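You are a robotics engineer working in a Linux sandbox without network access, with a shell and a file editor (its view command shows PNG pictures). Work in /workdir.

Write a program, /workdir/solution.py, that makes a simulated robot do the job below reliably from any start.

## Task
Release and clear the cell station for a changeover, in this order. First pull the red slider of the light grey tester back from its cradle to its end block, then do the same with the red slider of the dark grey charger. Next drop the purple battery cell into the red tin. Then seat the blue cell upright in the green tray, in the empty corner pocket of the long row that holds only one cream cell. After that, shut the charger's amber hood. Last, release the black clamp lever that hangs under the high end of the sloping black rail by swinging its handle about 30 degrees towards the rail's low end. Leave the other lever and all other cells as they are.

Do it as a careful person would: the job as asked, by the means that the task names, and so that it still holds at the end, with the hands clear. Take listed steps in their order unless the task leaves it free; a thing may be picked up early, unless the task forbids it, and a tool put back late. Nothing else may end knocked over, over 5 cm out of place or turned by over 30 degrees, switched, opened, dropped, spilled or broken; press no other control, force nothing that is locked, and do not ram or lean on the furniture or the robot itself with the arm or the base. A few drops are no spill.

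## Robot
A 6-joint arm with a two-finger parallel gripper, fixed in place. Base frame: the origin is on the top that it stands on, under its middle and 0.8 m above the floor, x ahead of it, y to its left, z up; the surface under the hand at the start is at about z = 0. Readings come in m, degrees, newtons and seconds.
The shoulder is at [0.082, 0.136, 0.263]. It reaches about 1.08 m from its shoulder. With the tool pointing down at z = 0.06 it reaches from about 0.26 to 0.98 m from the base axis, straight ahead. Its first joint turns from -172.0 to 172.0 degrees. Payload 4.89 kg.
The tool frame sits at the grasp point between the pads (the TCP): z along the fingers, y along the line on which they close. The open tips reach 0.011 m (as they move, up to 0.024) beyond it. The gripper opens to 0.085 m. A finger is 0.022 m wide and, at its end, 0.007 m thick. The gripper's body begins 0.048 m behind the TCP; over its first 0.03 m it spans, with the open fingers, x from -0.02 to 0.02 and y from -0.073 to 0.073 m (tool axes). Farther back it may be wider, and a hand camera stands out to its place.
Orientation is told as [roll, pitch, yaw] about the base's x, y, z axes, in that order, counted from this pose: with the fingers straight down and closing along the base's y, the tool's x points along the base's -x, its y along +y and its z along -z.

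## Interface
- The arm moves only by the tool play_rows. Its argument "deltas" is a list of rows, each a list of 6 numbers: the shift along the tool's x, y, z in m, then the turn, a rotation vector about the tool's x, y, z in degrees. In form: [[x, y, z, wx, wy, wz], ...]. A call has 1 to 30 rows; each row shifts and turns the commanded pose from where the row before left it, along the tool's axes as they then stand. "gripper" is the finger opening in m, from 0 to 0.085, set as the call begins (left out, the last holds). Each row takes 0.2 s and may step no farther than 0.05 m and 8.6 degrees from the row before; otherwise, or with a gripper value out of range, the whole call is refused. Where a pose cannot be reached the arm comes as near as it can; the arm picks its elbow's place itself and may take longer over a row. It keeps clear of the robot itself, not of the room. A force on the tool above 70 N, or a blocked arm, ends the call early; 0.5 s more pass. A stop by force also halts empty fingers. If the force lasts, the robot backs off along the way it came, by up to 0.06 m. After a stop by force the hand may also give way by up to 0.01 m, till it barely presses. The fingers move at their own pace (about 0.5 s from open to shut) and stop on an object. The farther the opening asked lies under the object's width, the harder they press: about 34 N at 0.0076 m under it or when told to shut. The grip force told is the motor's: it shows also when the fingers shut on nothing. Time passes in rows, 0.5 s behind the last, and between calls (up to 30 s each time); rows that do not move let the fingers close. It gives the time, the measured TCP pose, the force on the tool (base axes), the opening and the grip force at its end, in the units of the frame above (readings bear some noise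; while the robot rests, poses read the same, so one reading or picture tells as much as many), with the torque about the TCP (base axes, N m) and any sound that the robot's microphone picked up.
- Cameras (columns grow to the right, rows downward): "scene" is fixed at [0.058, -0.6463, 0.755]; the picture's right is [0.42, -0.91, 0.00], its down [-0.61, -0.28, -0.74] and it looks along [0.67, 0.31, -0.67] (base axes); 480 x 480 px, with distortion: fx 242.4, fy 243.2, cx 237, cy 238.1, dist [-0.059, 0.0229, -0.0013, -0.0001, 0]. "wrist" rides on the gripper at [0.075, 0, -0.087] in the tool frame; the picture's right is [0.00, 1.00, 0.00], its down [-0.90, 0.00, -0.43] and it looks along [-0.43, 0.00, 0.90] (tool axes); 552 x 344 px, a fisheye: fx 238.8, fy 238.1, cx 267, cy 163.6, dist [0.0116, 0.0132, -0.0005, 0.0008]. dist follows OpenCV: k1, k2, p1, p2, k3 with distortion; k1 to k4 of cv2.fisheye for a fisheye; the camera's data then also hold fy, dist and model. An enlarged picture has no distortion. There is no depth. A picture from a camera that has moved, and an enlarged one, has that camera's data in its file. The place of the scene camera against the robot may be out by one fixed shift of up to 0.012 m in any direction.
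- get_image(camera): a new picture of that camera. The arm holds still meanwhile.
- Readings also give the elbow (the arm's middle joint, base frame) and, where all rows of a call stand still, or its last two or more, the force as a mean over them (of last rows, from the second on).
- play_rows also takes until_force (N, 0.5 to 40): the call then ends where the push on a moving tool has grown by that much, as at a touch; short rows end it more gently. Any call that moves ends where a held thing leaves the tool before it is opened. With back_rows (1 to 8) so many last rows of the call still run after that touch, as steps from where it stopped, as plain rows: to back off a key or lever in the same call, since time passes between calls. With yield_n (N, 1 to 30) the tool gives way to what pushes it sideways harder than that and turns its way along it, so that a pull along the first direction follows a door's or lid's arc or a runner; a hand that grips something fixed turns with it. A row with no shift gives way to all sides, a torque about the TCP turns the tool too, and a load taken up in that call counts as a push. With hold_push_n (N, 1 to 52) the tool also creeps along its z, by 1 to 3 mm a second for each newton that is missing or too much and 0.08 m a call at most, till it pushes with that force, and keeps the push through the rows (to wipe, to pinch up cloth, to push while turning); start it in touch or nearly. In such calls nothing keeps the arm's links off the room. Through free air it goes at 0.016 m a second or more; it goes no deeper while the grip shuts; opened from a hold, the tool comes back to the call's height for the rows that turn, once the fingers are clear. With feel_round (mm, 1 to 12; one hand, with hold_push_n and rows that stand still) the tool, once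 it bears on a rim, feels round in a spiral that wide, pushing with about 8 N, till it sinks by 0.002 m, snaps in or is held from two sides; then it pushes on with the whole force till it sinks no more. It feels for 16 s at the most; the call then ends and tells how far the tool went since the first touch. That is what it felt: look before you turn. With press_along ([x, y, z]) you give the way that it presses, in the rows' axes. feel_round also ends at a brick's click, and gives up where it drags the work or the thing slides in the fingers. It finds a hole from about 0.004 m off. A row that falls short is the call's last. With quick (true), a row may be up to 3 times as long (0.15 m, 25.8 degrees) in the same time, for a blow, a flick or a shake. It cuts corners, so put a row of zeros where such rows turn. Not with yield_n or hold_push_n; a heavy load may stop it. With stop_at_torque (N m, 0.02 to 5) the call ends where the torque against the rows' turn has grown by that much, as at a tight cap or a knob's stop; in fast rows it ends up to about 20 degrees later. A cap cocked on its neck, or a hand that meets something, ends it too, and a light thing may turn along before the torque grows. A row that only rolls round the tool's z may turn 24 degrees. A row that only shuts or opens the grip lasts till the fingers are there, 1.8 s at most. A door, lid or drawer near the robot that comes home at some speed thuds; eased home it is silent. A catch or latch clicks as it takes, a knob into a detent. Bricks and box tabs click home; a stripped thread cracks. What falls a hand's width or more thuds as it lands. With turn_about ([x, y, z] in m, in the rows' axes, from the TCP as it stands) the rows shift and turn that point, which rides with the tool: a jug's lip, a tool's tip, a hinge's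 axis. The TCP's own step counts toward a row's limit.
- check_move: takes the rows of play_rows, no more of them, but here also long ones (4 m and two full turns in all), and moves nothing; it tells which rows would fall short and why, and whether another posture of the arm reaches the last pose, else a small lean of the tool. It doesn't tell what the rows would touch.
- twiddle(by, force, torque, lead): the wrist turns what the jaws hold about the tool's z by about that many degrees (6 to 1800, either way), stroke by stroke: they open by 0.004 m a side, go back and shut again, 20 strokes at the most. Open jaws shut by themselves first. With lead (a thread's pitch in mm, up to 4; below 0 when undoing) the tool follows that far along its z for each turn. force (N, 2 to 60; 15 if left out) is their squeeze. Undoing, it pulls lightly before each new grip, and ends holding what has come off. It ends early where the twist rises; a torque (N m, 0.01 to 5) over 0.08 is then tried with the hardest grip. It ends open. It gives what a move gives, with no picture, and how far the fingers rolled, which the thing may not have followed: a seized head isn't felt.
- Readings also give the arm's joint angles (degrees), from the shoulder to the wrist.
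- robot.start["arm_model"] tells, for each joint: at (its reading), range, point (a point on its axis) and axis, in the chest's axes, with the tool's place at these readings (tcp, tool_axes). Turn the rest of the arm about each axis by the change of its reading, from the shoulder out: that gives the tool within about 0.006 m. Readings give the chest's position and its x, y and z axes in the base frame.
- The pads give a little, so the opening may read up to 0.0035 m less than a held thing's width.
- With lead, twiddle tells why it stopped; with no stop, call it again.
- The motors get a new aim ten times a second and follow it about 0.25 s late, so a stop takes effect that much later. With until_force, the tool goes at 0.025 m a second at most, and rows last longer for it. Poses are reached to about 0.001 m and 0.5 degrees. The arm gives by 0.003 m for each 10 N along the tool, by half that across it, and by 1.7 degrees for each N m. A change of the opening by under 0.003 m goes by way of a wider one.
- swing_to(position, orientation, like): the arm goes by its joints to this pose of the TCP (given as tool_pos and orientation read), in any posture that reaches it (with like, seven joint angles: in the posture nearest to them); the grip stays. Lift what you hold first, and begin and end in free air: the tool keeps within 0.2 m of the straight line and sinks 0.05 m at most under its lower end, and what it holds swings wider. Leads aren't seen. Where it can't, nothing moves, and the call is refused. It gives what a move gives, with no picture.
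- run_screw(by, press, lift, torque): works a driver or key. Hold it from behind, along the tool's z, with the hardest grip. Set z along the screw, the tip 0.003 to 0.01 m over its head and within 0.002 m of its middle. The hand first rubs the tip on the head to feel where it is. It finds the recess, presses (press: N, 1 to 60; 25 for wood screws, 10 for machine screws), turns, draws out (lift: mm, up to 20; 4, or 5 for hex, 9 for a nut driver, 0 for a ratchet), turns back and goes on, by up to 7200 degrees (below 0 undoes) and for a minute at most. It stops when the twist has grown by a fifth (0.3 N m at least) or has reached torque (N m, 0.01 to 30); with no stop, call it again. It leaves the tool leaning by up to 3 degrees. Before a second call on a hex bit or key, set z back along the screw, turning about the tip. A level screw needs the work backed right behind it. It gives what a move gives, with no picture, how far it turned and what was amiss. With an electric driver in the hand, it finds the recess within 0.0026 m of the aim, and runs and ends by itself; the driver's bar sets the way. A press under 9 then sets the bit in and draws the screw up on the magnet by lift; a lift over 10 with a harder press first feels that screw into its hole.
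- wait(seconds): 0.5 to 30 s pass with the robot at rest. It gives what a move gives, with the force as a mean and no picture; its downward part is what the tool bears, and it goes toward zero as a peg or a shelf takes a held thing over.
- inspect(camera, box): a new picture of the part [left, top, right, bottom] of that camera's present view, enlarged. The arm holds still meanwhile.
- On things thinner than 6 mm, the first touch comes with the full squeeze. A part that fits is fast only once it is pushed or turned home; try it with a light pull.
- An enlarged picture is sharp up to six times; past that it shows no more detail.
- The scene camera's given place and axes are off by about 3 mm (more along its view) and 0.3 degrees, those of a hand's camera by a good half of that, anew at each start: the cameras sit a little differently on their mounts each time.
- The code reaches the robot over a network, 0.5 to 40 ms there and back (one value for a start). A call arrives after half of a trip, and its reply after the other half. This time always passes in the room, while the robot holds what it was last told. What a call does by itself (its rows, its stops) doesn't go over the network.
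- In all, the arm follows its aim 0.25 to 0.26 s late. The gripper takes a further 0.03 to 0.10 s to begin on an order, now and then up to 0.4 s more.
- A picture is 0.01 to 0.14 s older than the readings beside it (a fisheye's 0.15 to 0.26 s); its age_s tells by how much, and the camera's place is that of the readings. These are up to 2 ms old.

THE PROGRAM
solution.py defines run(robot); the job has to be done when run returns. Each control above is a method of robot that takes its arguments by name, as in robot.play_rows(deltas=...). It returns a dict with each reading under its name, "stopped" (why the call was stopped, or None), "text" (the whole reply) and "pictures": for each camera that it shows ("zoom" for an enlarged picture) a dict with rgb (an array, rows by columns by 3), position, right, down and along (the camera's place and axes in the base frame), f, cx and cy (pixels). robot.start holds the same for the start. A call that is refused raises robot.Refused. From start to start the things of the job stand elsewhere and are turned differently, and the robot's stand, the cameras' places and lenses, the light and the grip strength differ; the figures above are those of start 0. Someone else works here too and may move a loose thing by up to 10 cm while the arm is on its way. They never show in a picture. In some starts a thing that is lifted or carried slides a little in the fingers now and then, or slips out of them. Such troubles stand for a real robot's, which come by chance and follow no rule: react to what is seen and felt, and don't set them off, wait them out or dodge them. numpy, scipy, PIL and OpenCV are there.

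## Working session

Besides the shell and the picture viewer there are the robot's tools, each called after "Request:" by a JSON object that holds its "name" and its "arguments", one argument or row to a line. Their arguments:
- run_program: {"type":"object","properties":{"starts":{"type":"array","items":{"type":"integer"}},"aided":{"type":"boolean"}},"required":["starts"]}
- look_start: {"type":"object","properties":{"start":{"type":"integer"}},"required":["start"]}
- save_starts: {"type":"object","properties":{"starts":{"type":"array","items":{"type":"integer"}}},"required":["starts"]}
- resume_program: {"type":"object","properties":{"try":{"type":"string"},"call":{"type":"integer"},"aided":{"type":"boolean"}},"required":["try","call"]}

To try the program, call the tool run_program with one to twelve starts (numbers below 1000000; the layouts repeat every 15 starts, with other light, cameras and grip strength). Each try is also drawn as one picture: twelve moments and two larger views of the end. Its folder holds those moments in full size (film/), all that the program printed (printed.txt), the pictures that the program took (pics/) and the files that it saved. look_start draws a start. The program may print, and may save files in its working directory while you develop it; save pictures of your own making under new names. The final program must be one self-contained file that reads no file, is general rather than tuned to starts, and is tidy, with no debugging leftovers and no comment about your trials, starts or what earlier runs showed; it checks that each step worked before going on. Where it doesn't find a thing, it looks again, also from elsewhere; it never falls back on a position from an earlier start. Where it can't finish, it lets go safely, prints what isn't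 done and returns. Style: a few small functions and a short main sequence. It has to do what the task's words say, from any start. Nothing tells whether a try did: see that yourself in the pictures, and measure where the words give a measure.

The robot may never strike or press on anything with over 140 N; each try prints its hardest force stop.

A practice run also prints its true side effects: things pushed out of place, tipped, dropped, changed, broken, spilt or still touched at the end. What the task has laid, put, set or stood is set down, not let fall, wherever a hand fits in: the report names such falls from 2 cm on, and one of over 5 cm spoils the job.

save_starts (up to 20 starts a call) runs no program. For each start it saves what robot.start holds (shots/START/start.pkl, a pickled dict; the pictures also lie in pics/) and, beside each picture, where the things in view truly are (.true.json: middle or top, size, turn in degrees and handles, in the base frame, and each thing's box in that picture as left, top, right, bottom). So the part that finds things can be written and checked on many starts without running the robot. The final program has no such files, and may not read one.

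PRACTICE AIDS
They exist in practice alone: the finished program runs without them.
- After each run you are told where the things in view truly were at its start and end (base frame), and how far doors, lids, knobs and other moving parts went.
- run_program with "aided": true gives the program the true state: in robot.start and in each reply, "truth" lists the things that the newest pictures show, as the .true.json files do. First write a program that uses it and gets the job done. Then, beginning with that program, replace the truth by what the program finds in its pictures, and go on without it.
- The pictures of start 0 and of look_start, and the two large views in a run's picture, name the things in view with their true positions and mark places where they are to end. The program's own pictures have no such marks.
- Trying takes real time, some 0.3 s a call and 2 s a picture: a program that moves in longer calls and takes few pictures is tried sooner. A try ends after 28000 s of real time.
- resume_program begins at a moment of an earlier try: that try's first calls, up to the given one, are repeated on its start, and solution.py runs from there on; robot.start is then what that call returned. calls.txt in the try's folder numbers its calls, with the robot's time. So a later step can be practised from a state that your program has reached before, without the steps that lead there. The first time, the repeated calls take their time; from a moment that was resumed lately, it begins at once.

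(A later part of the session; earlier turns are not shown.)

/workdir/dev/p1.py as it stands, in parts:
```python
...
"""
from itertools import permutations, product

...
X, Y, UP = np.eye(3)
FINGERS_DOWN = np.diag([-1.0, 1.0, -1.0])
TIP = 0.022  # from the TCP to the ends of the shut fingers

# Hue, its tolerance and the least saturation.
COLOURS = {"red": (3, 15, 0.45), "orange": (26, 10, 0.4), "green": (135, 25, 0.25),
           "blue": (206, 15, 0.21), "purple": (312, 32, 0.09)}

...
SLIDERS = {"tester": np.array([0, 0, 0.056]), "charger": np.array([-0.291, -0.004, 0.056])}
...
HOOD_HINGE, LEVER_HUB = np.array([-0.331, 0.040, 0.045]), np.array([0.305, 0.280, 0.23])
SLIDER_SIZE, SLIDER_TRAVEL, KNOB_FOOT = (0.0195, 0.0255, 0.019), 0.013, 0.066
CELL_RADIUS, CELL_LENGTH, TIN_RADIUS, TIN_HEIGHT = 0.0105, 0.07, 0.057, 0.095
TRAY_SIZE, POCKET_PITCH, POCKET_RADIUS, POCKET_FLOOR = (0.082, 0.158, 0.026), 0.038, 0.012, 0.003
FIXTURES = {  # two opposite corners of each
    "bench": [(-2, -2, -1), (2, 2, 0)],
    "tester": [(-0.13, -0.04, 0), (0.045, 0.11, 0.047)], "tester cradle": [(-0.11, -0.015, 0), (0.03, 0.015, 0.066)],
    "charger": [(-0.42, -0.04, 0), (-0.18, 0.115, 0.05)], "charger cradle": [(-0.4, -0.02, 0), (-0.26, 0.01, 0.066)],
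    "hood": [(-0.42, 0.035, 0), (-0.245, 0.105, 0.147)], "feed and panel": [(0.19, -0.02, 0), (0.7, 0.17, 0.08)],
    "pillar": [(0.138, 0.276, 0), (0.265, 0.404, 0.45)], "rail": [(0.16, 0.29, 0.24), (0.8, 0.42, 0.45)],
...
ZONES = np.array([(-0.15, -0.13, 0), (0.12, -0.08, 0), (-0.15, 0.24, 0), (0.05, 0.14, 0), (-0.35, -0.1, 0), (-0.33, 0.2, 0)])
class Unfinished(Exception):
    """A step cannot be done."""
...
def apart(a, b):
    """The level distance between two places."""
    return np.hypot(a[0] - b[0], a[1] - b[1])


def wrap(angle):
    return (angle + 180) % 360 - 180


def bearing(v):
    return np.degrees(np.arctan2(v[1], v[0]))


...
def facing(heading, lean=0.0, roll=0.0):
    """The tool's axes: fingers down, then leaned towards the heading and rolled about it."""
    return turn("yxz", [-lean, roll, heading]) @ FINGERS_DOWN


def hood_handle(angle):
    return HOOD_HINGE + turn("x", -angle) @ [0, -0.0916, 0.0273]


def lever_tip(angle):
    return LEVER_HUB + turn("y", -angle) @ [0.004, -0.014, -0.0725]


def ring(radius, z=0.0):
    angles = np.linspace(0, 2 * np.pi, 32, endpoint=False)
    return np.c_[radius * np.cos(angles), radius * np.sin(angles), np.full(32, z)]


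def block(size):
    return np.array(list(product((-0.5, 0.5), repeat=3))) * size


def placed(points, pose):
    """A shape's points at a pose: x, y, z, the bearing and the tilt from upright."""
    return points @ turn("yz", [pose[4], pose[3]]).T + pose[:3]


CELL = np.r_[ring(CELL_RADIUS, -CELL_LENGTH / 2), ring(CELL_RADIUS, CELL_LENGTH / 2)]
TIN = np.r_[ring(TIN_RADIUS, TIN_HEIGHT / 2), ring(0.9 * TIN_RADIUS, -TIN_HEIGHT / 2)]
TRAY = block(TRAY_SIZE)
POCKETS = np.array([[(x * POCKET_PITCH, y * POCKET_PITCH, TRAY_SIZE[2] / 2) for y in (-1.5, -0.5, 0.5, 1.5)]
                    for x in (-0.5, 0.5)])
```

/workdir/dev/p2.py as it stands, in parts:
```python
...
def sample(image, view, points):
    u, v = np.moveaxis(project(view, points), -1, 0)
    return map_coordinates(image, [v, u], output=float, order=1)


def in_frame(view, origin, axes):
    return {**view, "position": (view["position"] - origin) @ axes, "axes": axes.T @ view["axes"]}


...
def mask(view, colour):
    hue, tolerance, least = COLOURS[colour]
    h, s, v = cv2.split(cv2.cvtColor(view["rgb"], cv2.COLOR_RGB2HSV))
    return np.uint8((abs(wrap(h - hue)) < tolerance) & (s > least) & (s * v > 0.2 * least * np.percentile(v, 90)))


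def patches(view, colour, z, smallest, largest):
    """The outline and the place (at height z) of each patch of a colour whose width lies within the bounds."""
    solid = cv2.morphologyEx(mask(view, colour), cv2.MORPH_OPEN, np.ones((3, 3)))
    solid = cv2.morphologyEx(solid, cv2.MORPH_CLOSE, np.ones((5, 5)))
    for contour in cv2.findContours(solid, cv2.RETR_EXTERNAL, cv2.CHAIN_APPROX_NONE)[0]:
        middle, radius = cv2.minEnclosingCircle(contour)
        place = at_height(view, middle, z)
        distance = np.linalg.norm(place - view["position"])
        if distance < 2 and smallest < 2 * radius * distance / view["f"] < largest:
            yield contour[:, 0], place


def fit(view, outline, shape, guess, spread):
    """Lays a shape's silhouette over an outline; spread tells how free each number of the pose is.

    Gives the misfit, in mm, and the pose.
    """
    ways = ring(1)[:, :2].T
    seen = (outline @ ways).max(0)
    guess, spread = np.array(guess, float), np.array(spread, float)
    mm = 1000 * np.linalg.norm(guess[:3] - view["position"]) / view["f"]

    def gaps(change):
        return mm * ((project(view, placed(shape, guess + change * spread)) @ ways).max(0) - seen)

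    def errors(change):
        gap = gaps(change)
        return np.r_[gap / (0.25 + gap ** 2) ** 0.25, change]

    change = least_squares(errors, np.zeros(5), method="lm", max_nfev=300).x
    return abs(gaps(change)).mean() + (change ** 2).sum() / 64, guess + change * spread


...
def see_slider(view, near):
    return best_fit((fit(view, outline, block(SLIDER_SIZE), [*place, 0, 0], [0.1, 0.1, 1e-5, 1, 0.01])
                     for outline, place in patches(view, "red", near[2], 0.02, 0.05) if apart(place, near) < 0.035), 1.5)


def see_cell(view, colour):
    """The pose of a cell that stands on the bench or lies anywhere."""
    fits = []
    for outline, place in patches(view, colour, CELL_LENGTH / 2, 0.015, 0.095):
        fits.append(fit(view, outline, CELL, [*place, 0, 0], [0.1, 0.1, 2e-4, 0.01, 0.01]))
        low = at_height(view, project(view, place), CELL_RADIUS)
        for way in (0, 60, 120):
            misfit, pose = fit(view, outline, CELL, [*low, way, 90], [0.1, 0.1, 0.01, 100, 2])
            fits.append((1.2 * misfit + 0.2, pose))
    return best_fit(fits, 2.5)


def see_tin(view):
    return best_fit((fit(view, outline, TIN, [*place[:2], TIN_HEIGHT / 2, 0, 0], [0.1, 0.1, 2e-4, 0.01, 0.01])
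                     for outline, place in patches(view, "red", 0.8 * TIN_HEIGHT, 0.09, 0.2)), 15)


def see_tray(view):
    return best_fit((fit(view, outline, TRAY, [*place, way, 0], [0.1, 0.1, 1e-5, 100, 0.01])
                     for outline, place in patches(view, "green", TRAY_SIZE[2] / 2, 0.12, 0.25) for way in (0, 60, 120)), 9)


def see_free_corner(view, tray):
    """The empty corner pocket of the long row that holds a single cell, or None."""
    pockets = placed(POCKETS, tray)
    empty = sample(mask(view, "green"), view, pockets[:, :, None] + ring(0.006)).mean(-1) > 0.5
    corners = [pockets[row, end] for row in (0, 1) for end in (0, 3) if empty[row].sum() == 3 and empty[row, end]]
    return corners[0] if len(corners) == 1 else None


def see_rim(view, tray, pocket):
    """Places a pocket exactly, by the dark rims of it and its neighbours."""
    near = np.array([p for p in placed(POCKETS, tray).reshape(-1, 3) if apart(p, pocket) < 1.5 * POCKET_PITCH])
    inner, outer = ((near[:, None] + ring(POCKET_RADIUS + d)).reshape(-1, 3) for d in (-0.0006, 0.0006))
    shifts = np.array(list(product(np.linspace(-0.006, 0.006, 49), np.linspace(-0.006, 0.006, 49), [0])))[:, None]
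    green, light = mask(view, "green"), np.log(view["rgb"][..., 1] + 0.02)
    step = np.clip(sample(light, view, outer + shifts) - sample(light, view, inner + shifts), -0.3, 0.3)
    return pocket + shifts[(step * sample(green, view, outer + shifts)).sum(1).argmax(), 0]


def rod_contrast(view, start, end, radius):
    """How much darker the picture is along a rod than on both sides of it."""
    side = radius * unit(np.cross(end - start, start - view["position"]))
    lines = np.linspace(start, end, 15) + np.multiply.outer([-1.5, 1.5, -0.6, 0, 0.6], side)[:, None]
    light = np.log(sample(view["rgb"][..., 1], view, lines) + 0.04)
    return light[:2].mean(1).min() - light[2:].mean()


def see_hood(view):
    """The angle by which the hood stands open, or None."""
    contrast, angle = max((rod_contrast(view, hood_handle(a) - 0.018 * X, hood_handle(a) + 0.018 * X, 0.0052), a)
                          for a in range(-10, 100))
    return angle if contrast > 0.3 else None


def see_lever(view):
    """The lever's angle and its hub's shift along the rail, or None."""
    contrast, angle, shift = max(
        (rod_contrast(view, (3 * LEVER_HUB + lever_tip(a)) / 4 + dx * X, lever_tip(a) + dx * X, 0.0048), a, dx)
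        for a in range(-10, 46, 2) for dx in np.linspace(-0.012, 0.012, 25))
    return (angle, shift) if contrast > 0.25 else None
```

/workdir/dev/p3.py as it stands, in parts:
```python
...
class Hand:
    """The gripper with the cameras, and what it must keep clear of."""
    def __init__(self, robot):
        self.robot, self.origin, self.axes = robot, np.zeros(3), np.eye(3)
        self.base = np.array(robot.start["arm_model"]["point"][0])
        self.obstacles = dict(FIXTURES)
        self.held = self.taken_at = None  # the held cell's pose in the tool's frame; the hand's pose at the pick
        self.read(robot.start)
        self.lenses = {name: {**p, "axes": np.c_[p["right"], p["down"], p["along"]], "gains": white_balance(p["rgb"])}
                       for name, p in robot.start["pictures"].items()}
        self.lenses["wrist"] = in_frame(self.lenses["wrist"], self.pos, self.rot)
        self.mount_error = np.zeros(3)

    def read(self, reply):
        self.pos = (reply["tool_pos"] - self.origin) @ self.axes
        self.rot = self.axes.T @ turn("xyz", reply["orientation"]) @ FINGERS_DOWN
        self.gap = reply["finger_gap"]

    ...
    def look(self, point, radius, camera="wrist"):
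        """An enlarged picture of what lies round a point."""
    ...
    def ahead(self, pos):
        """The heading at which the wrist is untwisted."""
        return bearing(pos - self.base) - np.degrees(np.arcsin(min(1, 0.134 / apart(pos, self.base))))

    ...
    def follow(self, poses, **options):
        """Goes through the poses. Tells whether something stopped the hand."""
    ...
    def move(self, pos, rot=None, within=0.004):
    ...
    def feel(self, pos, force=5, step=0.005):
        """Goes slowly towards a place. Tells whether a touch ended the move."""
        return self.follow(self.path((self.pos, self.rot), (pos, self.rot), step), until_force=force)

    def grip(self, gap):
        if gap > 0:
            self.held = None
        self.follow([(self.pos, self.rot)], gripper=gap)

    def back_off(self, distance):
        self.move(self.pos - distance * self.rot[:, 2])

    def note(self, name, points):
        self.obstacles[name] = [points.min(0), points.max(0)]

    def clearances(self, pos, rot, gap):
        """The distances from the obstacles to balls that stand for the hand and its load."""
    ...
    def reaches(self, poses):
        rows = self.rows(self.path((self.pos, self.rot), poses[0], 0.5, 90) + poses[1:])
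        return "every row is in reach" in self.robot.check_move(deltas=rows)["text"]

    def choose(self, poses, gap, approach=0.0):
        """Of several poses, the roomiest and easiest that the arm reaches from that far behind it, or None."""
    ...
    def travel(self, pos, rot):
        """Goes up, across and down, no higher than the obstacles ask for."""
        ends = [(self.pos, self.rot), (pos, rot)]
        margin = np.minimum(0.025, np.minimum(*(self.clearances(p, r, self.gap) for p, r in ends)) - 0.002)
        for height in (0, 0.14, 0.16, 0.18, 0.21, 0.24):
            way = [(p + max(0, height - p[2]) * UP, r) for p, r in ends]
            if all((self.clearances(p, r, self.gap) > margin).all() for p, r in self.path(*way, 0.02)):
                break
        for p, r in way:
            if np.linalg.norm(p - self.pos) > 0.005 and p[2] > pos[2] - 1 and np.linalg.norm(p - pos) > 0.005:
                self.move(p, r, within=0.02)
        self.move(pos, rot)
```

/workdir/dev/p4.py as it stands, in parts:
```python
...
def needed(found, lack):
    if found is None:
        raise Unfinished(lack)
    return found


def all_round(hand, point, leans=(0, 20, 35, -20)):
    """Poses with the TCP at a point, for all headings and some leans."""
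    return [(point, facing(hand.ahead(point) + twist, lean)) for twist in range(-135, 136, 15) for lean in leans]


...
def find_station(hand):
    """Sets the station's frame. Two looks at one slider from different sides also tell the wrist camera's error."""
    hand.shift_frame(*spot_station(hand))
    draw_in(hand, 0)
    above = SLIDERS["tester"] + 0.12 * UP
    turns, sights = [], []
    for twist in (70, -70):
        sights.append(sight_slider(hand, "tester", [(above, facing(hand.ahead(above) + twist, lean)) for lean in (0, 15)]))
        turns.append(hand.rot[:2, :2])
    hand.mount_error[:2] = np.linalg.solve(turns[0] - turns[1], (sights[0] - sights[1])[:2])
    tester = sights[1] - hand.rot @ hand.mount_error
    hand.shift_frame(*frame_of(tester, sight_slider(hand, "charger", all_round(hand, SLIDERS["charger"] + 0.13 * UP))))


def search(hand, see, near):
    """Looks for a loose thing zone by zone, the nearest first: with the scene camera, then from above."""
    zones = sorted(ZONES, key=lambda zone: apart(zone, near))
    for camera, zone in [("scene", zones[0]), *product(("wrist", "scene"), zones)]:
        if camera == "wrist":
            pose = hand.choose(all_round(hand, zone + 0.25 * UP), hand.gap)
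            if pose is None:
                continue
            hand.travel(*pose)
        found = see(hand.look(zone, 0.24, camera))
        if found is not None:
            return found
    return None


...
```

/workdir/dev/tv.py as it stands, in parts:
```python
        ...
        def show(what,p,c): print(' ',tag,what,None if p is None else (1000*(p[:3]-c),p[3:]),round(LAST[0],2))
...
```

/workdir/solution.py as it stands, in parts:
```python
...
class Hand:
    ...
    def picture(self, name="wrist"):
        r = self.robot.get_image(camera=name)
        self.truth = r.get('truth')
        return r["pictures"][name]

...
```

View /tmp/a.png

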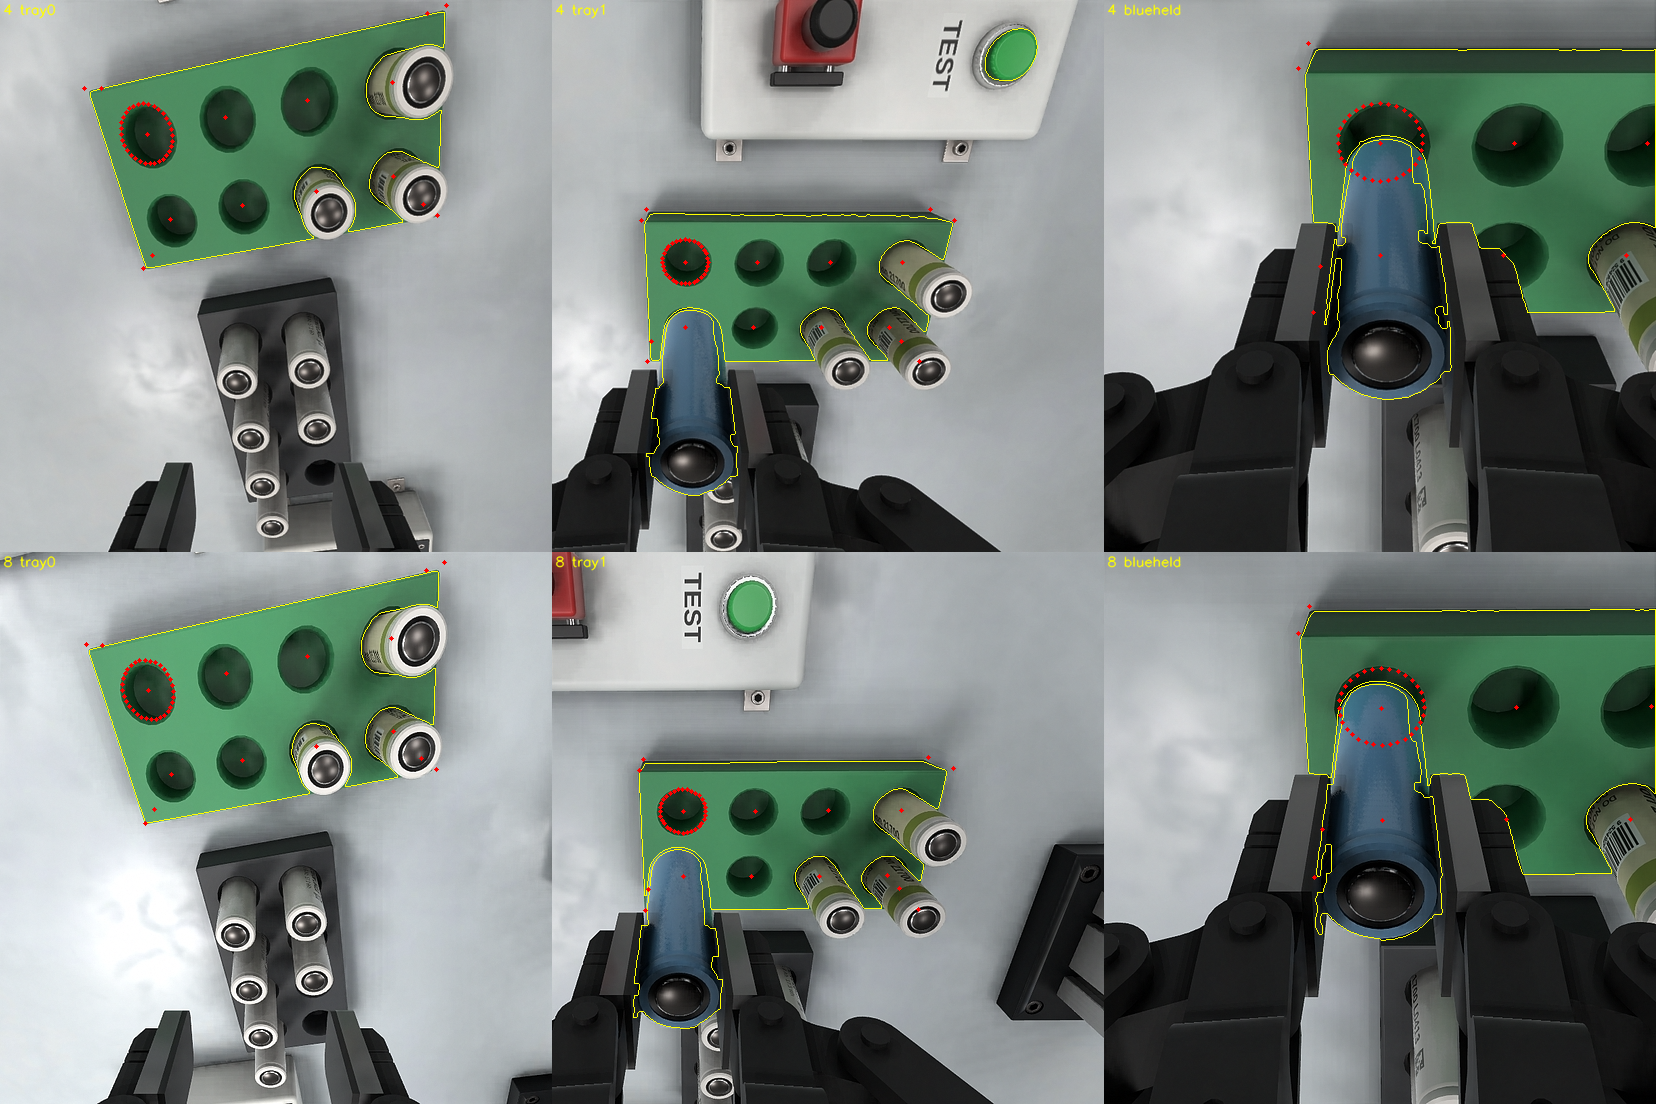

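```bash
cd /workdir/dev; python3 - <<'E'
s=open('p1.py').read()
s=s.replace('(0.082, 0.158, 0.026)','(0.079, 0.155, 0.026)').replace('"blue": (206, 15, 0.21)','"blue": (197, 24, 0.21)')
s=s.replace('''TIN = np.r_[ring(TIN_RADIUS, TIN_HEIGHT / 2), ring(0.9 * TIN_RADIUS, -TIN_HEIGHT / 2)]
TRAY = block(TRAY_SIZE)
POCKETS = np.array([[(x * POCKET_PITCH, y * POCKET_PITCH, TRAY_SIZE[2] / 2) for y in (-1.5, -0.5, 0.5, 1.5)]
                    for x in (-0.5, 0.5)])
''','''TIN = np.r_[ring(TIN_RADIUS, TIN_HEIGHT), ring(0.95 * TIN_RADIUS, 0.5 * TIN_HEIGHT)]  # the part above its label
TRAY = block(TRAY_SIZE) + TRAY_TOP / 2 * UP
POCKETS = np.array([[(x * POCKET_PITCH, y * POCKET_PITCH, TRAY_TOP) for y in (-1.5, -0.5, 0.5, 1.5)] for x in (-0.5, 0.5)])
''')
s=s.replace('TRAY_SIZE, POCKET_PITCH, POCKET_RADIUS, POCKET_FLOOR = (0.079, 0.155, 0.026), 0.038, 0.012, 0.003','TRAY_SIZE, TRAY_TOP = (0.079, 0.155, 0.026), 0.026\nPOCKET_PITCH, POCKET_RADIUS, POCKET_FLOOR = 0.038, 0.012, 0.003')
s=s.replace('SLIDER_SIZE, SLIDER_TRAVEL, KNOB_FOOT = (0.0195, 0.0255, 0.019), 0.013, 0.066','SLIDER_SIZE, SLIDER_TRAVEL, KNOB_HEIGHT = (0.0195, 0.0255, 0.019), 0.013, 0.076')
s=s.replace('''TIP = 0.022  # from the TCP to the ends of the shut fingers
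''','''TIP = 0.022  # from the TCP to the ends of the shut fingers
OPEN = 0.042  # the opening that goes round a knob or a cell
''')
open('p1.py','w').write(s)

s=open('p2.py').read()
s=s.replace('''    return abs(gaps(change)).mean() + (change ** 2).sum() / 64, guess + change * spread''','''    return (abs(gaps(change)).mean() + (change ** 2).sum() / 64) / (1 + mm), guess + change * spread''')
s=s.replace("Gives the misfit, in mm, and the pose.","Gives the misfit (in mm, less in a coarse picture) and the pose.")
s=s.replace('''        if distance < 2 and smallest''','''        whole = contour.min() > 1 and (contour.max(0) < np.array(solid.shape[::-1]) - 2).all()
        if whole and distance < 2 and smallest''')
s=s.replace("of each patch of a colour","of each whole patch of a colour")
s=s.replace("return best_fit(fits, 2.5)","return best_fit(fits, 1.8)")
s=s.replace("[*place[:2], TIN_HEIGHT / 2, 0, 0]","[*place[:2], 0, 0, 0]").replace("0.09, 0.2)), 15)","0.09, 0.2)), 8)")
s=s.replace("fit(view, outline, TRAY, [*place, way, 0]","fit(view, outline, TRAY, [*place[:2], 0, way, 0]").replace('TRAY_SIZE[2] / 2, 0.12, 0.25) for way in (0, 60, 120)), 9)','TRAY_TOP, 0.12, 0.25) for way in (0, 60, 120)), 5)')
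a=s.index('def see_free_corner'); b=s.index('def see_rim')
s=s[:a]+'''def see_empty(view, tray):
    """Which pockets, by long row, show the tray's green."""
    return sample(mask(view, "green"), view, placed(POCKETS, tray)[:, :, None] + ring(0.006)).mean(-1) > 0.5


'''+s[b:]
a=s.index('def see_lever')
s=s[:a]+'''def see_lever(views):
    """The lever's angle and its hub's shift along the rail, or None."""
    def contrast(angle, shift):
        tip = lever_tip(angle) + shift * X
        return np.mean([rod_contrast(view, tip + 0.75 * (LEVER_HUB - lever_tip(angle)), tip, 0.0048) for view in views])

    best = max(product(range(-10, 46, 2), np.linspace(-0.012, 0.012, 25)), key=lambda pose: contrast(*pose))
    return best if contrast(*best) > 0.2 else None


LOOSE = {"purple cell": (CELL, lambda view: see_cell(view, "purple")), "tin": (TIN, see_tin),
         "blue cell": (CELL, lambda view: see_cell(view, "blue")), "tray": (TRAY * [1, 1, 2.8], see_tray)}


'''
open('p2.py','w').write(s)

s=open('p3.py').read()
s=s.replace('''        self.obstacles = dict(FIXTURES)
''','''        self.obstacles, self.seen = dict(FIXTURES), {}
''')
s=s.replace('''    def note(self, name, points):
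        self.obstacles[name] = [points.min(0), points.max(0)]
''','''    def avoid(self, name, points):
        self.obstacles[name] = [points.min(0) * [1, 1, 0], points.max(0)]
''')
s=s.replace(" and p[2] > pos[2] - 1","")
open('p3.py','w').write(s)

s=open('p4.py').read()
s=s.replace('''def all_round(hand, point, leans=(0, 20, 35, -20)):
    """Poses with the TCP at a point, for all headings and some leans."""
    return [(point, facing(hand.ahead(point) + twist, lean)) for twist in range(-135, 136, 15) for lean in leans]
''','''def all_round(hand, point, leans=(0, 20, 35, -20), depth=0.0):
    """Poses for all headings and some leans, with a point at some depth beyond the TCP."""
    turns = [facing(hand.ahead(point) + twist, lean) for twist in range(-135, 136, 15) for lean in leans]
    return [(point - depth * rot[:, 2], rot) for rot in turns]
''')
a=s.index('def search')
s=s[:a]+'''def observe(hand, name, view):
    """Looks for a loose thing in a picture and notes where it is."""
    shape, see = LOOSE[name]
    pose = see(view)
    if pose is not None:
        hand.seen[name] = pose
        hand.avoid(name, placed(shape, pose))
    return pose


def search(hand, name):
    """Sightings of a loose thing, zone by zone from where it last was: by the scene camera, and from above."""
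    zones = sorted(ZONES, key=lambda zone: apart(zone, hand.seen.get(name, hand.pos)))
    for camera, zone in [("scene", zones[0]), *product(("wrist", "scene"), zones)]:
        if camera == "wrist":
            pose = hand.choose(all_round(hand, zone + 0.25 * UP), hand.gap)
            if pose is None:
                continue
            hand.travel(*pose)
        if observe(hand, name, hand.look(zone, 0.24, camera)) is not None:
            yield hand.seen[name]


def survey(hand):
    """Notes the loose things that the scene camera shows."""
    for zone in ZONES[:4]:
        view = hand.look(zone, 0.24, "scene")
        for name in LOOSE.keys() - hand.seen.keys():
            observe(hand, name, view)


def close_in(hand, name, stand, radius, beside=()):
    """Follows a loose thing to the pose that stand gives for it, till two close looks agree on its place."""
    sightings = search(hand, name)
    found, confirmed = hand.seen.get(name), False
    for _ in range(10):
        expected = found if found is not None else needed(next(sightings, None), f"the {name} is not to be seen")
        pose = stand(expected)
        if pose is None:
            found, confirmed = None, False
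            continue
        hand.travel(*pose)
        view = hand.look(placed(LOOSE[name][0], expected).mean(0), radius)
        for other in beside:
            observe(hand, other, view)
        found = observe(hand, name, view)
        if confirmed and found is not None and apart(found, expected) < 0.008:
            return found, view
        confirmed = found is not None
    raise Unfinished(f"the {name} cannot be reached")


'''
open('p4.py','w').write(s)
E
cat > p5.py <<'E'
# ---- The steps

def pull_slider(hand, name):
    home = SLIDERS[name]
    hand.grip(OPEN)
    grasps = all_round(hand, [*home[:2], KNOB_HEIGHT] * np.ones(3), (0, 20, -20), 0.017)
    pos, rot = needed(hand.choose(grasps, OPEN, 0.06), f"there is no way to the {name}'s slider")

    def sight():
        hand.travel(pos - 0.06 * rot[:, 2], rot)
        return needed(see_slider(hand.look(home, 0.05), home), f"the {name}'s slider is not to be seen")[:3]

    now = start = sight()
    for _ in range(3):
        knob = pos + (now - home) * [1, 1, 0]
        hand.move(knob - 0.025 * rot[:, 2], rot, 0.001)
        hand.feel(knob)
        hand.grip(0.010, )
        at_end = hand.gap > 0.012 and hand.feel(hand.pos + 0.022 * X, 9, 0.002)
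        hand.grip(OPEN)
        hand.back_off(0.03)
        now = sight()
        if at_end and now[0] - start[0] > SLIDER_TRAVEL - 0.0015:
            return
    raise Unfinished("the slider does not come to its end block")


def grip_point(cell):
    return cell[:3] + (0.029 if abs(cell[4]) < 45 else 0.013) * UP


def pick_up(hand, name):
    def stand(cell):
        hand.obstacles.pop(name, None)
        point = grip_point(cell)
        grasps = all_round(hand, point) if abs(cell[4]) < 45 else [(point, facing(cell[3] + way)) for way in (0, 180)]
        pose = hand.choose(grasps, OPEN, 0.07)
        return pose and (pose[0] - 0.07 * pose[1][:, 2], pose[1])

    for _ in range(3):
        hand.grip(OPEN)
        cell, _ = close_in(hand, name, stand, 0.09, {"purple cell", "blue cell"} - {name})
        point = grip_point(cell)
        hand.move(point - 0.045 * hand.rot[:, 2], within=0.0015)
        if not hand.feel(point, 4):
            hand.grip(0)
            if hand.gap > 1.5 * CELL_RADIUS:
                axis = (placed(UP, cell) - cell[:3]) @ hand.rot
                middle = (cell[:3] - hand.pos) @ hand.rot * [1, 0, 1]
                hand.held = np.r_[middle, 0, np.degrees(np.arctan2(axis[0], axis[2]))]
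                hand.taken_at = hand.pos, hand.rot
                del hand.obstacles[name], hand.seen[name]
                hand.move(hand.pos + 0.03 * UP)
                return
            hand.grip(OPEN)
        hand.back_off(0.07)
    raise Unfinished(f"the {name} cannot be gripped")


def over_tin(hand):
    def stand(tin):
        return hand.choose(all_round(hand, tin[:3] + 0.19 * UP, (0,)), hand.gap)

    return close_in(hand, "tin", stand, 0.1)


def put_in_tin(hand):
    for _ in range(3):
        tin, _ = over_tin(hand)
        spot = (tin[:3] - hand.rot @ hand.held[:3]) * [1, 1, 0]
        hand.move(spot + 0.175 * UP)
        hand.feel(spot + 0.06 * UP, 4)
        if hand.pos[2] < 0.11:
            hand.grip(OPEN)
        hand.move(spot + 0.19 * UP)
        if hand.held is None:
            return
    raise Unfinished("the cell does not go into the tin")


def is_in_tin(hand):
    tin, view = over_tin(hand)
    return any(apart(place, tin) < TIN_RADIUS for _, place in patches(view, "purple", 0.03, 0.015, 0.095))


def over_tray(hand):
    def stand(tray):
        turns = [facing(tray[3] + way, lean) for way in (0, 180) for lean in (0, 12, 24)]
        return hand.choose([(tray[:3] + TRAY_TOP * UP - rot @ [0.045, 0, 0.16], rot) for rot in turns], hand.gap)

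    tray, view = close_in(hand, "tray", stand, 0.12)
    return tray, see_empty(view, tray), view


def see_held(hand, colour):
    """Brings the held cell's pose up to date from a picture."""
    view = hand.look(hand.pos + hand.rot @ hand.held[:3], 0.06)
    fits = (fit(in_frame(view, hand.pos, hand.rot), outline, CELL, hand.held, [0.003, 0.003, 0.002, 0.01, 0.3])
            for outline, _ in patches(view, colour, (hand.pos + hand.rot @ hand.held[:3])[2], 0.02, 0.13))
    pose = best_fit(fits, 2)
    if pose is not None:
        hand.held = pose
    return view


def upright_over(hand, point):
    """Poses for all headings in which the held cell stands upright with its foot at a point."""
    foot = placed(-CELL_LENGTH / 2 * UP, hand.held)
    turns = [facing(hand.ahead(point) + twist, wrap(180 - hand.held[4])) for twist in range(-150, 151, 15)]
    return [(point - rot @ foot, rot) for rot in turns]


def put_in_tray(hand):
    def foot():
        return hand.pos + hand.rot @ placed(-CELL_LENGTH / 2 * UP, hand.held)

    for _ in range(4):
        tray, empty, _ = over_tray(hand)
        pockets = placed(POCKETS, tray)
        corners = [pockets[row, end] for row in (0, 1) for end in (0, 3) if empty[row].sum() == 3 and empty[row, end]]
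        if len(corners) != 1:
            continue
        hand.avoid("tray", np.vstack([p + CELL + 0.012 * UP for p in pockets[~empty]]))
        pos, rot = needed(hand.choose(upright_over(hand, corners[0] - 0.022 * UP), OPEN, 0.03), "there is no way to the pocket")
        hand.travel(pos + 0.08 * UP, rot)
        hand.move(pos + 0.04 * UP, rot)
        again = see_tray(hand.look(tray[:3] + TRAY_TOP * UP, 0.13))
        if again is not None and apart(again, tray) < 0.008:
            rim = see_rim(see_held(hand, "blue"), tray, corners[0])
            hand.move(hand.pos + rim + 0.008 * UP - foot(), rot, 0.0005)
            hand.feel(hand.pos - 0.04 * UP, 4, 0.003)
            if foot()[2] > TRAY_TOP / 2:
                hand.follow([(hand.pos, hand.rot)] * 5, hold_push_n=8, feel_round=5, press_along=(-UP @ hand.rot).tolist())
            if foot()[2] < TRAY_TOP / 2:
                hand.grip(OPEN)
                hand.back_off(0.06)
                return
        hand.move(pos + 0.08 * UP, rot)
    raise Unfinished("the cell does not go into its pocket")


def is_in_tray(hand):
    tray, empty, view = over_tray(hand)
    showing = np.r_[ring(CELL_RADIUS), ring(CELL_RADIUS, POCKET_FLOOR + CELL_LENGTH - TRAY_TOP)]
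    cell = best_fit((fit(view, outline, showing, [*place[:2], TRAY_TOP, 0, 0], [0.1, 0.1, 2e-4, 0.01, 0.01])
                     for outline, place in patches(view, "blue", 0.05, 0.015, 0.08)), 1.8)
    pockets = placed(POCKETS, tray)
    return cell is not None and any(apart(cell, pockets[row, end]) < 0.008 and empty[row, 1:3].all()
                                    for row in (0, 1) for end in (0, 3))


def deliver(hand, name, put, arrived):
    for _ in range(4):
        try:
            pick_up(hand, name)
            put(hand)
        except Slipped:
            print(f"The {name} slipped out of the fingers.")
            hand.grip(OPEN)
        if arrived(hand):
            return
    raise Unfinished(f"the {name} does not stay where it belongs")


def on_handle(angle, lean, behind=0.0):
    """The pose in which the fingers lie on both sides of the hood's handle."""
    rot = facing(0, lean, 68 - 0.75 * angle)
    return hood_handle(angle) - (0.015 + behind) * rot[:, 2], rot


def sight_hood(hand):
    for offset in (0, 0.04, -0.03):
        above = hood_handle(0) + [0.04, 0.02 + offset, 0.15]
        pose = hand.choose([(above, facing(0, lean)) for lean in (0, -20, -35)], hand.gap)
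        if pose is not None:
            hand.travel(*pose)
            angle = see_hood(hand.look(hood_handle(40), 0.09))
            if angle is not None:
                return angle
    raise Unfinished("the hood's handle is not to be seen")


def shut_hood(hand):
    angle = sight_hood(hand)
    for _ in range(3):
        lean = needed(next((lean for lean in (0, -20, -35, -45) if hand.reaches(
            [on_handle(angle, lean, 0.06), on_handle(angle / 2, lean), on_handle(-8, lean, 0.06)])), None), "there is no way to the hood")
        hand.grip(0.03)
        hand.travel(*on_handle(angle, lean, 0.06))
        hand.move(*on_handle(angle, lean, 0.03), 0.001)
        hand.feel(on_handle(angle, lean)[0])
        hand.grip(0.016)
        hand.follow([on_handle(a, lean) for a in np.linspace(angle, min(angle, 8), 20)])
        home = hand.follow([on_handle(a, lean) for a in np.arange(min(angle, 7), -9, -0.7)], until_force=5)
        hand.move(hand.pos + 0.001 * UP - 0.05 * hand.rot[:, 2])
        angle = sight_hood(hand)
        if home and angle < 5:
            return
    raise Unfinished("the hood does not stay shut")


def release_lever(hand):
    rot = facing(40, 60)
    beside = lever_tip(0) + [-0.026, 0.01, 0.008]
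    stands = [(lever_tip(0) + [-0.07, -0.155, 0.07], facing(50, 55)), (beside - 0.13 * rot[:, 2], rot)]

    def sight(order):
        hand.grip(0.085)
        views = []
        for pose in order:
            hand.travel(*pose)
            views.append(hand.look((LEVER_HUB + lever_tip(16)) / 2, 0.08))
        return needed(see_lever(views), "the lever is not to be seen")

    before, shift = sight(stands)
    for _ in range(3):
        hand.travel(*stands[1])
        hand.grip(0)
        if not hand.feel(beside + shift * X - TIP * rot[:, 2], 5, 0.01):
            hand.feel(hand.pos + [0.058, 0, 0.008], 14, 0.003)
            hand.move(hand.pos - [0.012, 0, 0.002])
        hand.move(*stands[1])
        if sight(stands[::-1])[0] - before >= 26:
            return
    raise Unfinished("the lever does not swing far enough")


def let_go(hand):
    """Sets a held cell back where it was taken and draws the hand away."""
    with suppress(Unfinished, Slipped):
        if hand.held is not None:
            pos, rot = hand.taken_at
            hand.travel(pos + 0.03 * UP, rot)
            hand.feel(pos - 0.01 * UP, 4)
    with suppress(Unfinished):
        hand.grip(OPEN)
        if hand.pos[2] < 0.2:
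            hand.back_off(0.07)


STEPS = [("find the station", find_station),
         ("pull back the tester's slider", lambda hand: pull_slider(hand, "tester")),
         ("pull back the charger's slider", lambda hand: pull_slider(hand, "charger")),
         ("drop the purple cell into the tin", lambda hand: deliver(hand, "purple cell", put_in_tin, is_in_tin)),
         ("seat the blue cell in the tray", lambda hand: deliver(hand, "blue cell", put_in_tray, is_in_tray)),
         ("shut the hood", shut_hood),
         ("release the lever", release_lever)]


def run(robot):
    hand = Hand(robot)
    for index, (_, step) in enumerate(STEPS):
        try:
            step(hand)
        except (Unfinished, robot.Refused) as trouble:
            let_go(hand)
            print(f"Stopped: {trouble}. Not done: " + "; ".join(name for name, _ in STEPS[index:]) + ".")
            return
    print("All steps are done.")
E
python3 - <<'E'
s=open('/workdir/dev/p1.py').read()
s=s.replace("from itertools","from contextlib import suppress\nfrom itertools")
open('/workdir/dev/p1.py','w').write(s)
s=open('/workdir/dev/p4.py').read()
s=s.replace('''SLIDERS["charger"] + 0.13 * UP))))
''','''SLIDERS["charger"] + 0.13 * UP))))
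    survey(hand)
''')
open('/workdir/dev/p4.py','w').write(s)
E
cat > dbg.py <<'E'


# ---------------- development logging (not part of the final program)
import pickle, time, traceback
np.set_printoptions(suppress=True, precision=1, linewidth=220)
_LOG = open('log.txt', 'w'); _DATA = []; _T = {}; _H = []
def L(*a):
    print(*[np.round(x, 2) if isinstance(x, float) else x for x in a], file=_LOG, flush=True)
def _P(p):
    return None if p is None else np.r_[1000 * np.asarray(p)[:3], np.asarray(p)[3:]]
class _Spy:
    def __init__(self, robot):
        self.r = robot; self.start = robot.start; self.Refused = robot.Refused; self.n = 0
        for t in robot.start.get('truth') or []: _T[t['name']] = t
    def __getattr__(self, name):
        def call(**kw):
            r = getattr(self.r, name)(**kw); self.n += 1
            for t in r.get('truth') or []: _T[t['name']] = t
            if name in ('play_rows', 'wait'):
                h = _H[0]; p = (r['tool_pos'] - h.origin) @ h.axes
                heard = [l for l in r['text'].split('\n') if 'heard' in l or 'felt' in l or 'feel' in l]
                L(f'  #{self.n} t{r["clock"]:.0f}', len(kw.get('deltas', [])), {k: v for k, v in kw.items() if k not in ('deltas','press_along')} or '', _P(p), 'F', np.array(r['wrist_force']) @ h.axes, 'g', r['finger_gap'], 'j', round(r['joint angles'][0]), round(r['joint angles'][-1]), r['stopped'] or '', *heard)
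            if name == 'check_move' and 'every row' not in r['text']: L('  check no', r['text'][:110].replace('\n', ' '))
            return r
        return call
def _truth(name):
    h = _H[0]
    key = {'purple cell': 'purple returned cell', 'blue cell': 'blue returned cell', 'tin': 'red reject tin', 'tray': 'green finished tray pocket one', 'tester': 'red tester probe', 'charger': 'red charger probe'}[name]
    t = _T.get(key)
    if t is None: return None
    p = (np.array(t.get('centre', t.get('top'))) - h.origin) @ h.axes
    return p + ([0.019, 0.057, 0] if name == 'tray' else 0)
def _wrap(name, show):
    f = globals()[name]
    def g(*a, **k):
        r = f(*a, **k); show(r, *a); return r
    globals()[name] = g
_bf = best_fit; _M = [0]
def best_fit(fits, limit):
    fits = list(fits); _M[0] = float(min([f[0] for f in fits], default=-1)); return _bf(fits, limit)
def _obs(r, hand, name, view):
    t = _truth(name)
    L('obs', name, _P(r), 'misfit', _M[0], '' if t is None else ('truth', _P(t)) if r is None else ('err', _P(r[:3] - t)))
_wrap('observe', _obs)
_wrap('see_slider', lambda r, v, near: L('slider', _P(r), _M[0]))
_wrap('see_hood', lambda r, v: L('hood', r))
_wrap('see_lever', lambda r, v: L('lever', r))
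_wrap('see_empty', lambda r, *a: L('empty', r.astype(int).tolist(), _M[0]))
_wrap('see_rim', lambda r, v, t, p: L('rim', _P(r), 'shift', _P(r - p), '' if _truth('tray') is None else _P(r - _truth('tray') + [0.019, 0.057, 0])))
_wrap('see_held', lambda r, h, c: L('held', _P(h.held), _M[0], '' if _truth(c + ' cell') is None else ('truth', _P((_truth(c + ' cell') - h.pos) @ h.rot), _T[c + ' returned cell'].get('tilt'))))
_wrap('spot_station', lambda r, h: L('spot', _P(r[0]), bearing(r[1][:, 0])))
_wrap('pick_up', lambda r, h, n: L('picked', _P(h.held)))
_wrap('find_station', lambda r, h: L('station', _P(h.origin), bearing(h.axes[:, 0]), 'mount', _P(h.mount_error), 'tester', _P(_truth('tester')), 'charger', _P(_truth('charger'))))
STEPS[0] = (STEPS[0][0], find_station)
_look = Hand.look
def _look2(self, point, radius, camera='wrist'):
    v = _look(self, point, radius, camera)
    who = traceback.extract_stack()[-2].name
    _DATA.append(dict(tag=f'{len(_DATA)} {who}', view={**v, 'rgb': np.uint8(np.clip(v['rgb'] * 255, 0, 255))}, pos=self.pos, rot=self.rot, held=self.held, T=dict(_T), origin=self.origin, axes=self.axes))
    L(f' look {len(_DATA) - 1} {who} {camera}')
    return v
Hand.look = _look2
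_init = Hand.__init__
def _init2(self, robot):
    _H[:] = [self]; _init(self, robot)
Hand.__init__ = _init2
_choose = Hand.choose
def _choose2(self, *a):
    r = _choose(self, *a)
    L(' choose', None if r is None else (_P(r[0]), round(bearing(r[1][:, 1]) - 90), round(float(np.degrees(np.arcsin((r[1][:, 2] @ np.cross(r[1][:, 1], UP)))))), round(1000 * self.clearances(*r, a[1]).min())))
    return r
Hand.choose = _choose2
_run = run
def run(robot):
    t = time.process_time()
    try:
        _run(_Spy(robot))
    finally:
        L('cpu', time.process_time() - t)
        pickle.dump(_DATA, open('data.pkl', 'wb'))
E
cat > mk.sh <<'E'
#!/bin/bash
cd /workdir/dev; cat p1.py p2.py p3.py p4.py p5.py "$@" > ../solution.py; python3 -m pyflakes ../solution.py 2>/dev/null; python3 -c "import ast;ast.parse(open('../solution.py').read())"; wc -l ../solution.py
E
chmod +x mk.sh; ./mk.sh dbg.py
```

```text
855 ../solution.py
```

Request:
{"name": "run_program", "arguments": {
  "starts": [0],
  "aided": true
}}

```text
start 0: the program ran to its end; ended at 110 s after 102 calls; force stops 1, the hardest at 70 N; side effects: none; picture: runs/011_start0/film.png
truly, at the start (base frame, m): red tester probe middle [0.707, -0.328, 0.056], slid to 0.013 (shut 0.0, open 0.013); red charger probe middle [0.416, -0.332, 0.056], slid to 0.013 (shut 0.0, open 0.013); purple returned cell middle [0.864, -0.483, 0.035], turned -2.0 degrees; red reject tin middle [0.761, -0.045, 0.048], turned 154.0 degrees; blue returned cell middle [0.55, -0.435, 0.035], turned 0.0 degrees; green finished tray pocket one top [0.821, -0.317, 0.003], turned 0.0 degrees; amber charger hood middle [0.377, -0.268, 0.093], turned to 80.0 degrees (shut 0.0, open 80.0); left black clamp lever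 middle [1.014, -0.05, 0.209], turned to -0.0 degrees (shut 0.0, open 32.0)
truly, at the end (base frame, m): red tester probe middle [0.72, -0.328, 0.056], slid to -0.0 (shut 0.0, open 0.013); red charger probe middle [0.429, -0.332, 0.056], slid to 0.0 (shut 0.0, open 0.013); purple returned cell middle [0.866, -0.486, 0.035], turned -2.0 degrees; red reject tin middle [0.761, -0.045, 0.048], turned 154.0 degrees; blue returned cell middle [0.55, -0.435, 0.035], turned 0.0 degrees; green finished tray pocket one top [0.821, -0.317, 0.003], turned 0.0 degrees; amber charger hood middle [0.377, -0.268, 0.093], turned to 80.0 degrees (shut 0.0, open 80.0); left black clamp lever middle [1.014, -0.05, 0.209], turned to -0.0 degrees (shut 0.0, open 32.0); new cell middle [0.933, -0.296, 0.038], turned -20.0 degrees; new cell middle [0.971, -0.296, 0.038], turned -176.0 degrees; green finished tray middle [0.84, -0.26, 0.013], turned 0.0 degrees; labelled cell middle [0.859, -0.241, 0.038], turned -71.0 degrees; new cell middle [0.933, -0.258, 0.038], turned -141.0 degrees; new cell middle [1.009, -0.296, 0.038], turned -9.0 degrees; new cell middle [0.971, -0.258, 0.038], turned 136.0 degrees; black infeed tray middle [0.99, -0.277, 0.013], turned 0.0 degrees
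truly, parts that move: red tester probe slides from 0 (shut) to 13 (open) mm: 13 at the start, 0 to 13 on the way, -0 at the end; red charger probe slides from 0 (shut) to 13 (open) mm: 13 at the start, 0 to 13 on the way, 0 at the end; amber charger hood turns from 0 (shut) to 80 (open) degrees: 80 at the start, 80 to 80 on the way, 80 at the end; left black clamp lever turns from 0 (shut) to 32 (open) degrees: -0 at the start, -0 to -0 on the way, -0 at the end; green test button slides from 0 (shut) to 3 (open) mm: -0 at the start, -0 to -0 on the way, -0 at the end; orange charge button slides from 0 (shut) to 3 (open) mm: -0 at the start, -0 to -0 on the way, -0 at the end; charger contact pin slides from 0 (shut) to 4 (open) mm: -0 at the start, -0 to -0 on the way, -0 at the end; black charge dial turns from 0 (shut) to 90 (open) degrees: 0 at the start, 0 to 0 on the way, 0 at the end
Stopped: the cell does not go into the tin. Not done: drop the purple cell into the tin; seat the blue cell in the tray; shut the hood; release the lever.
```

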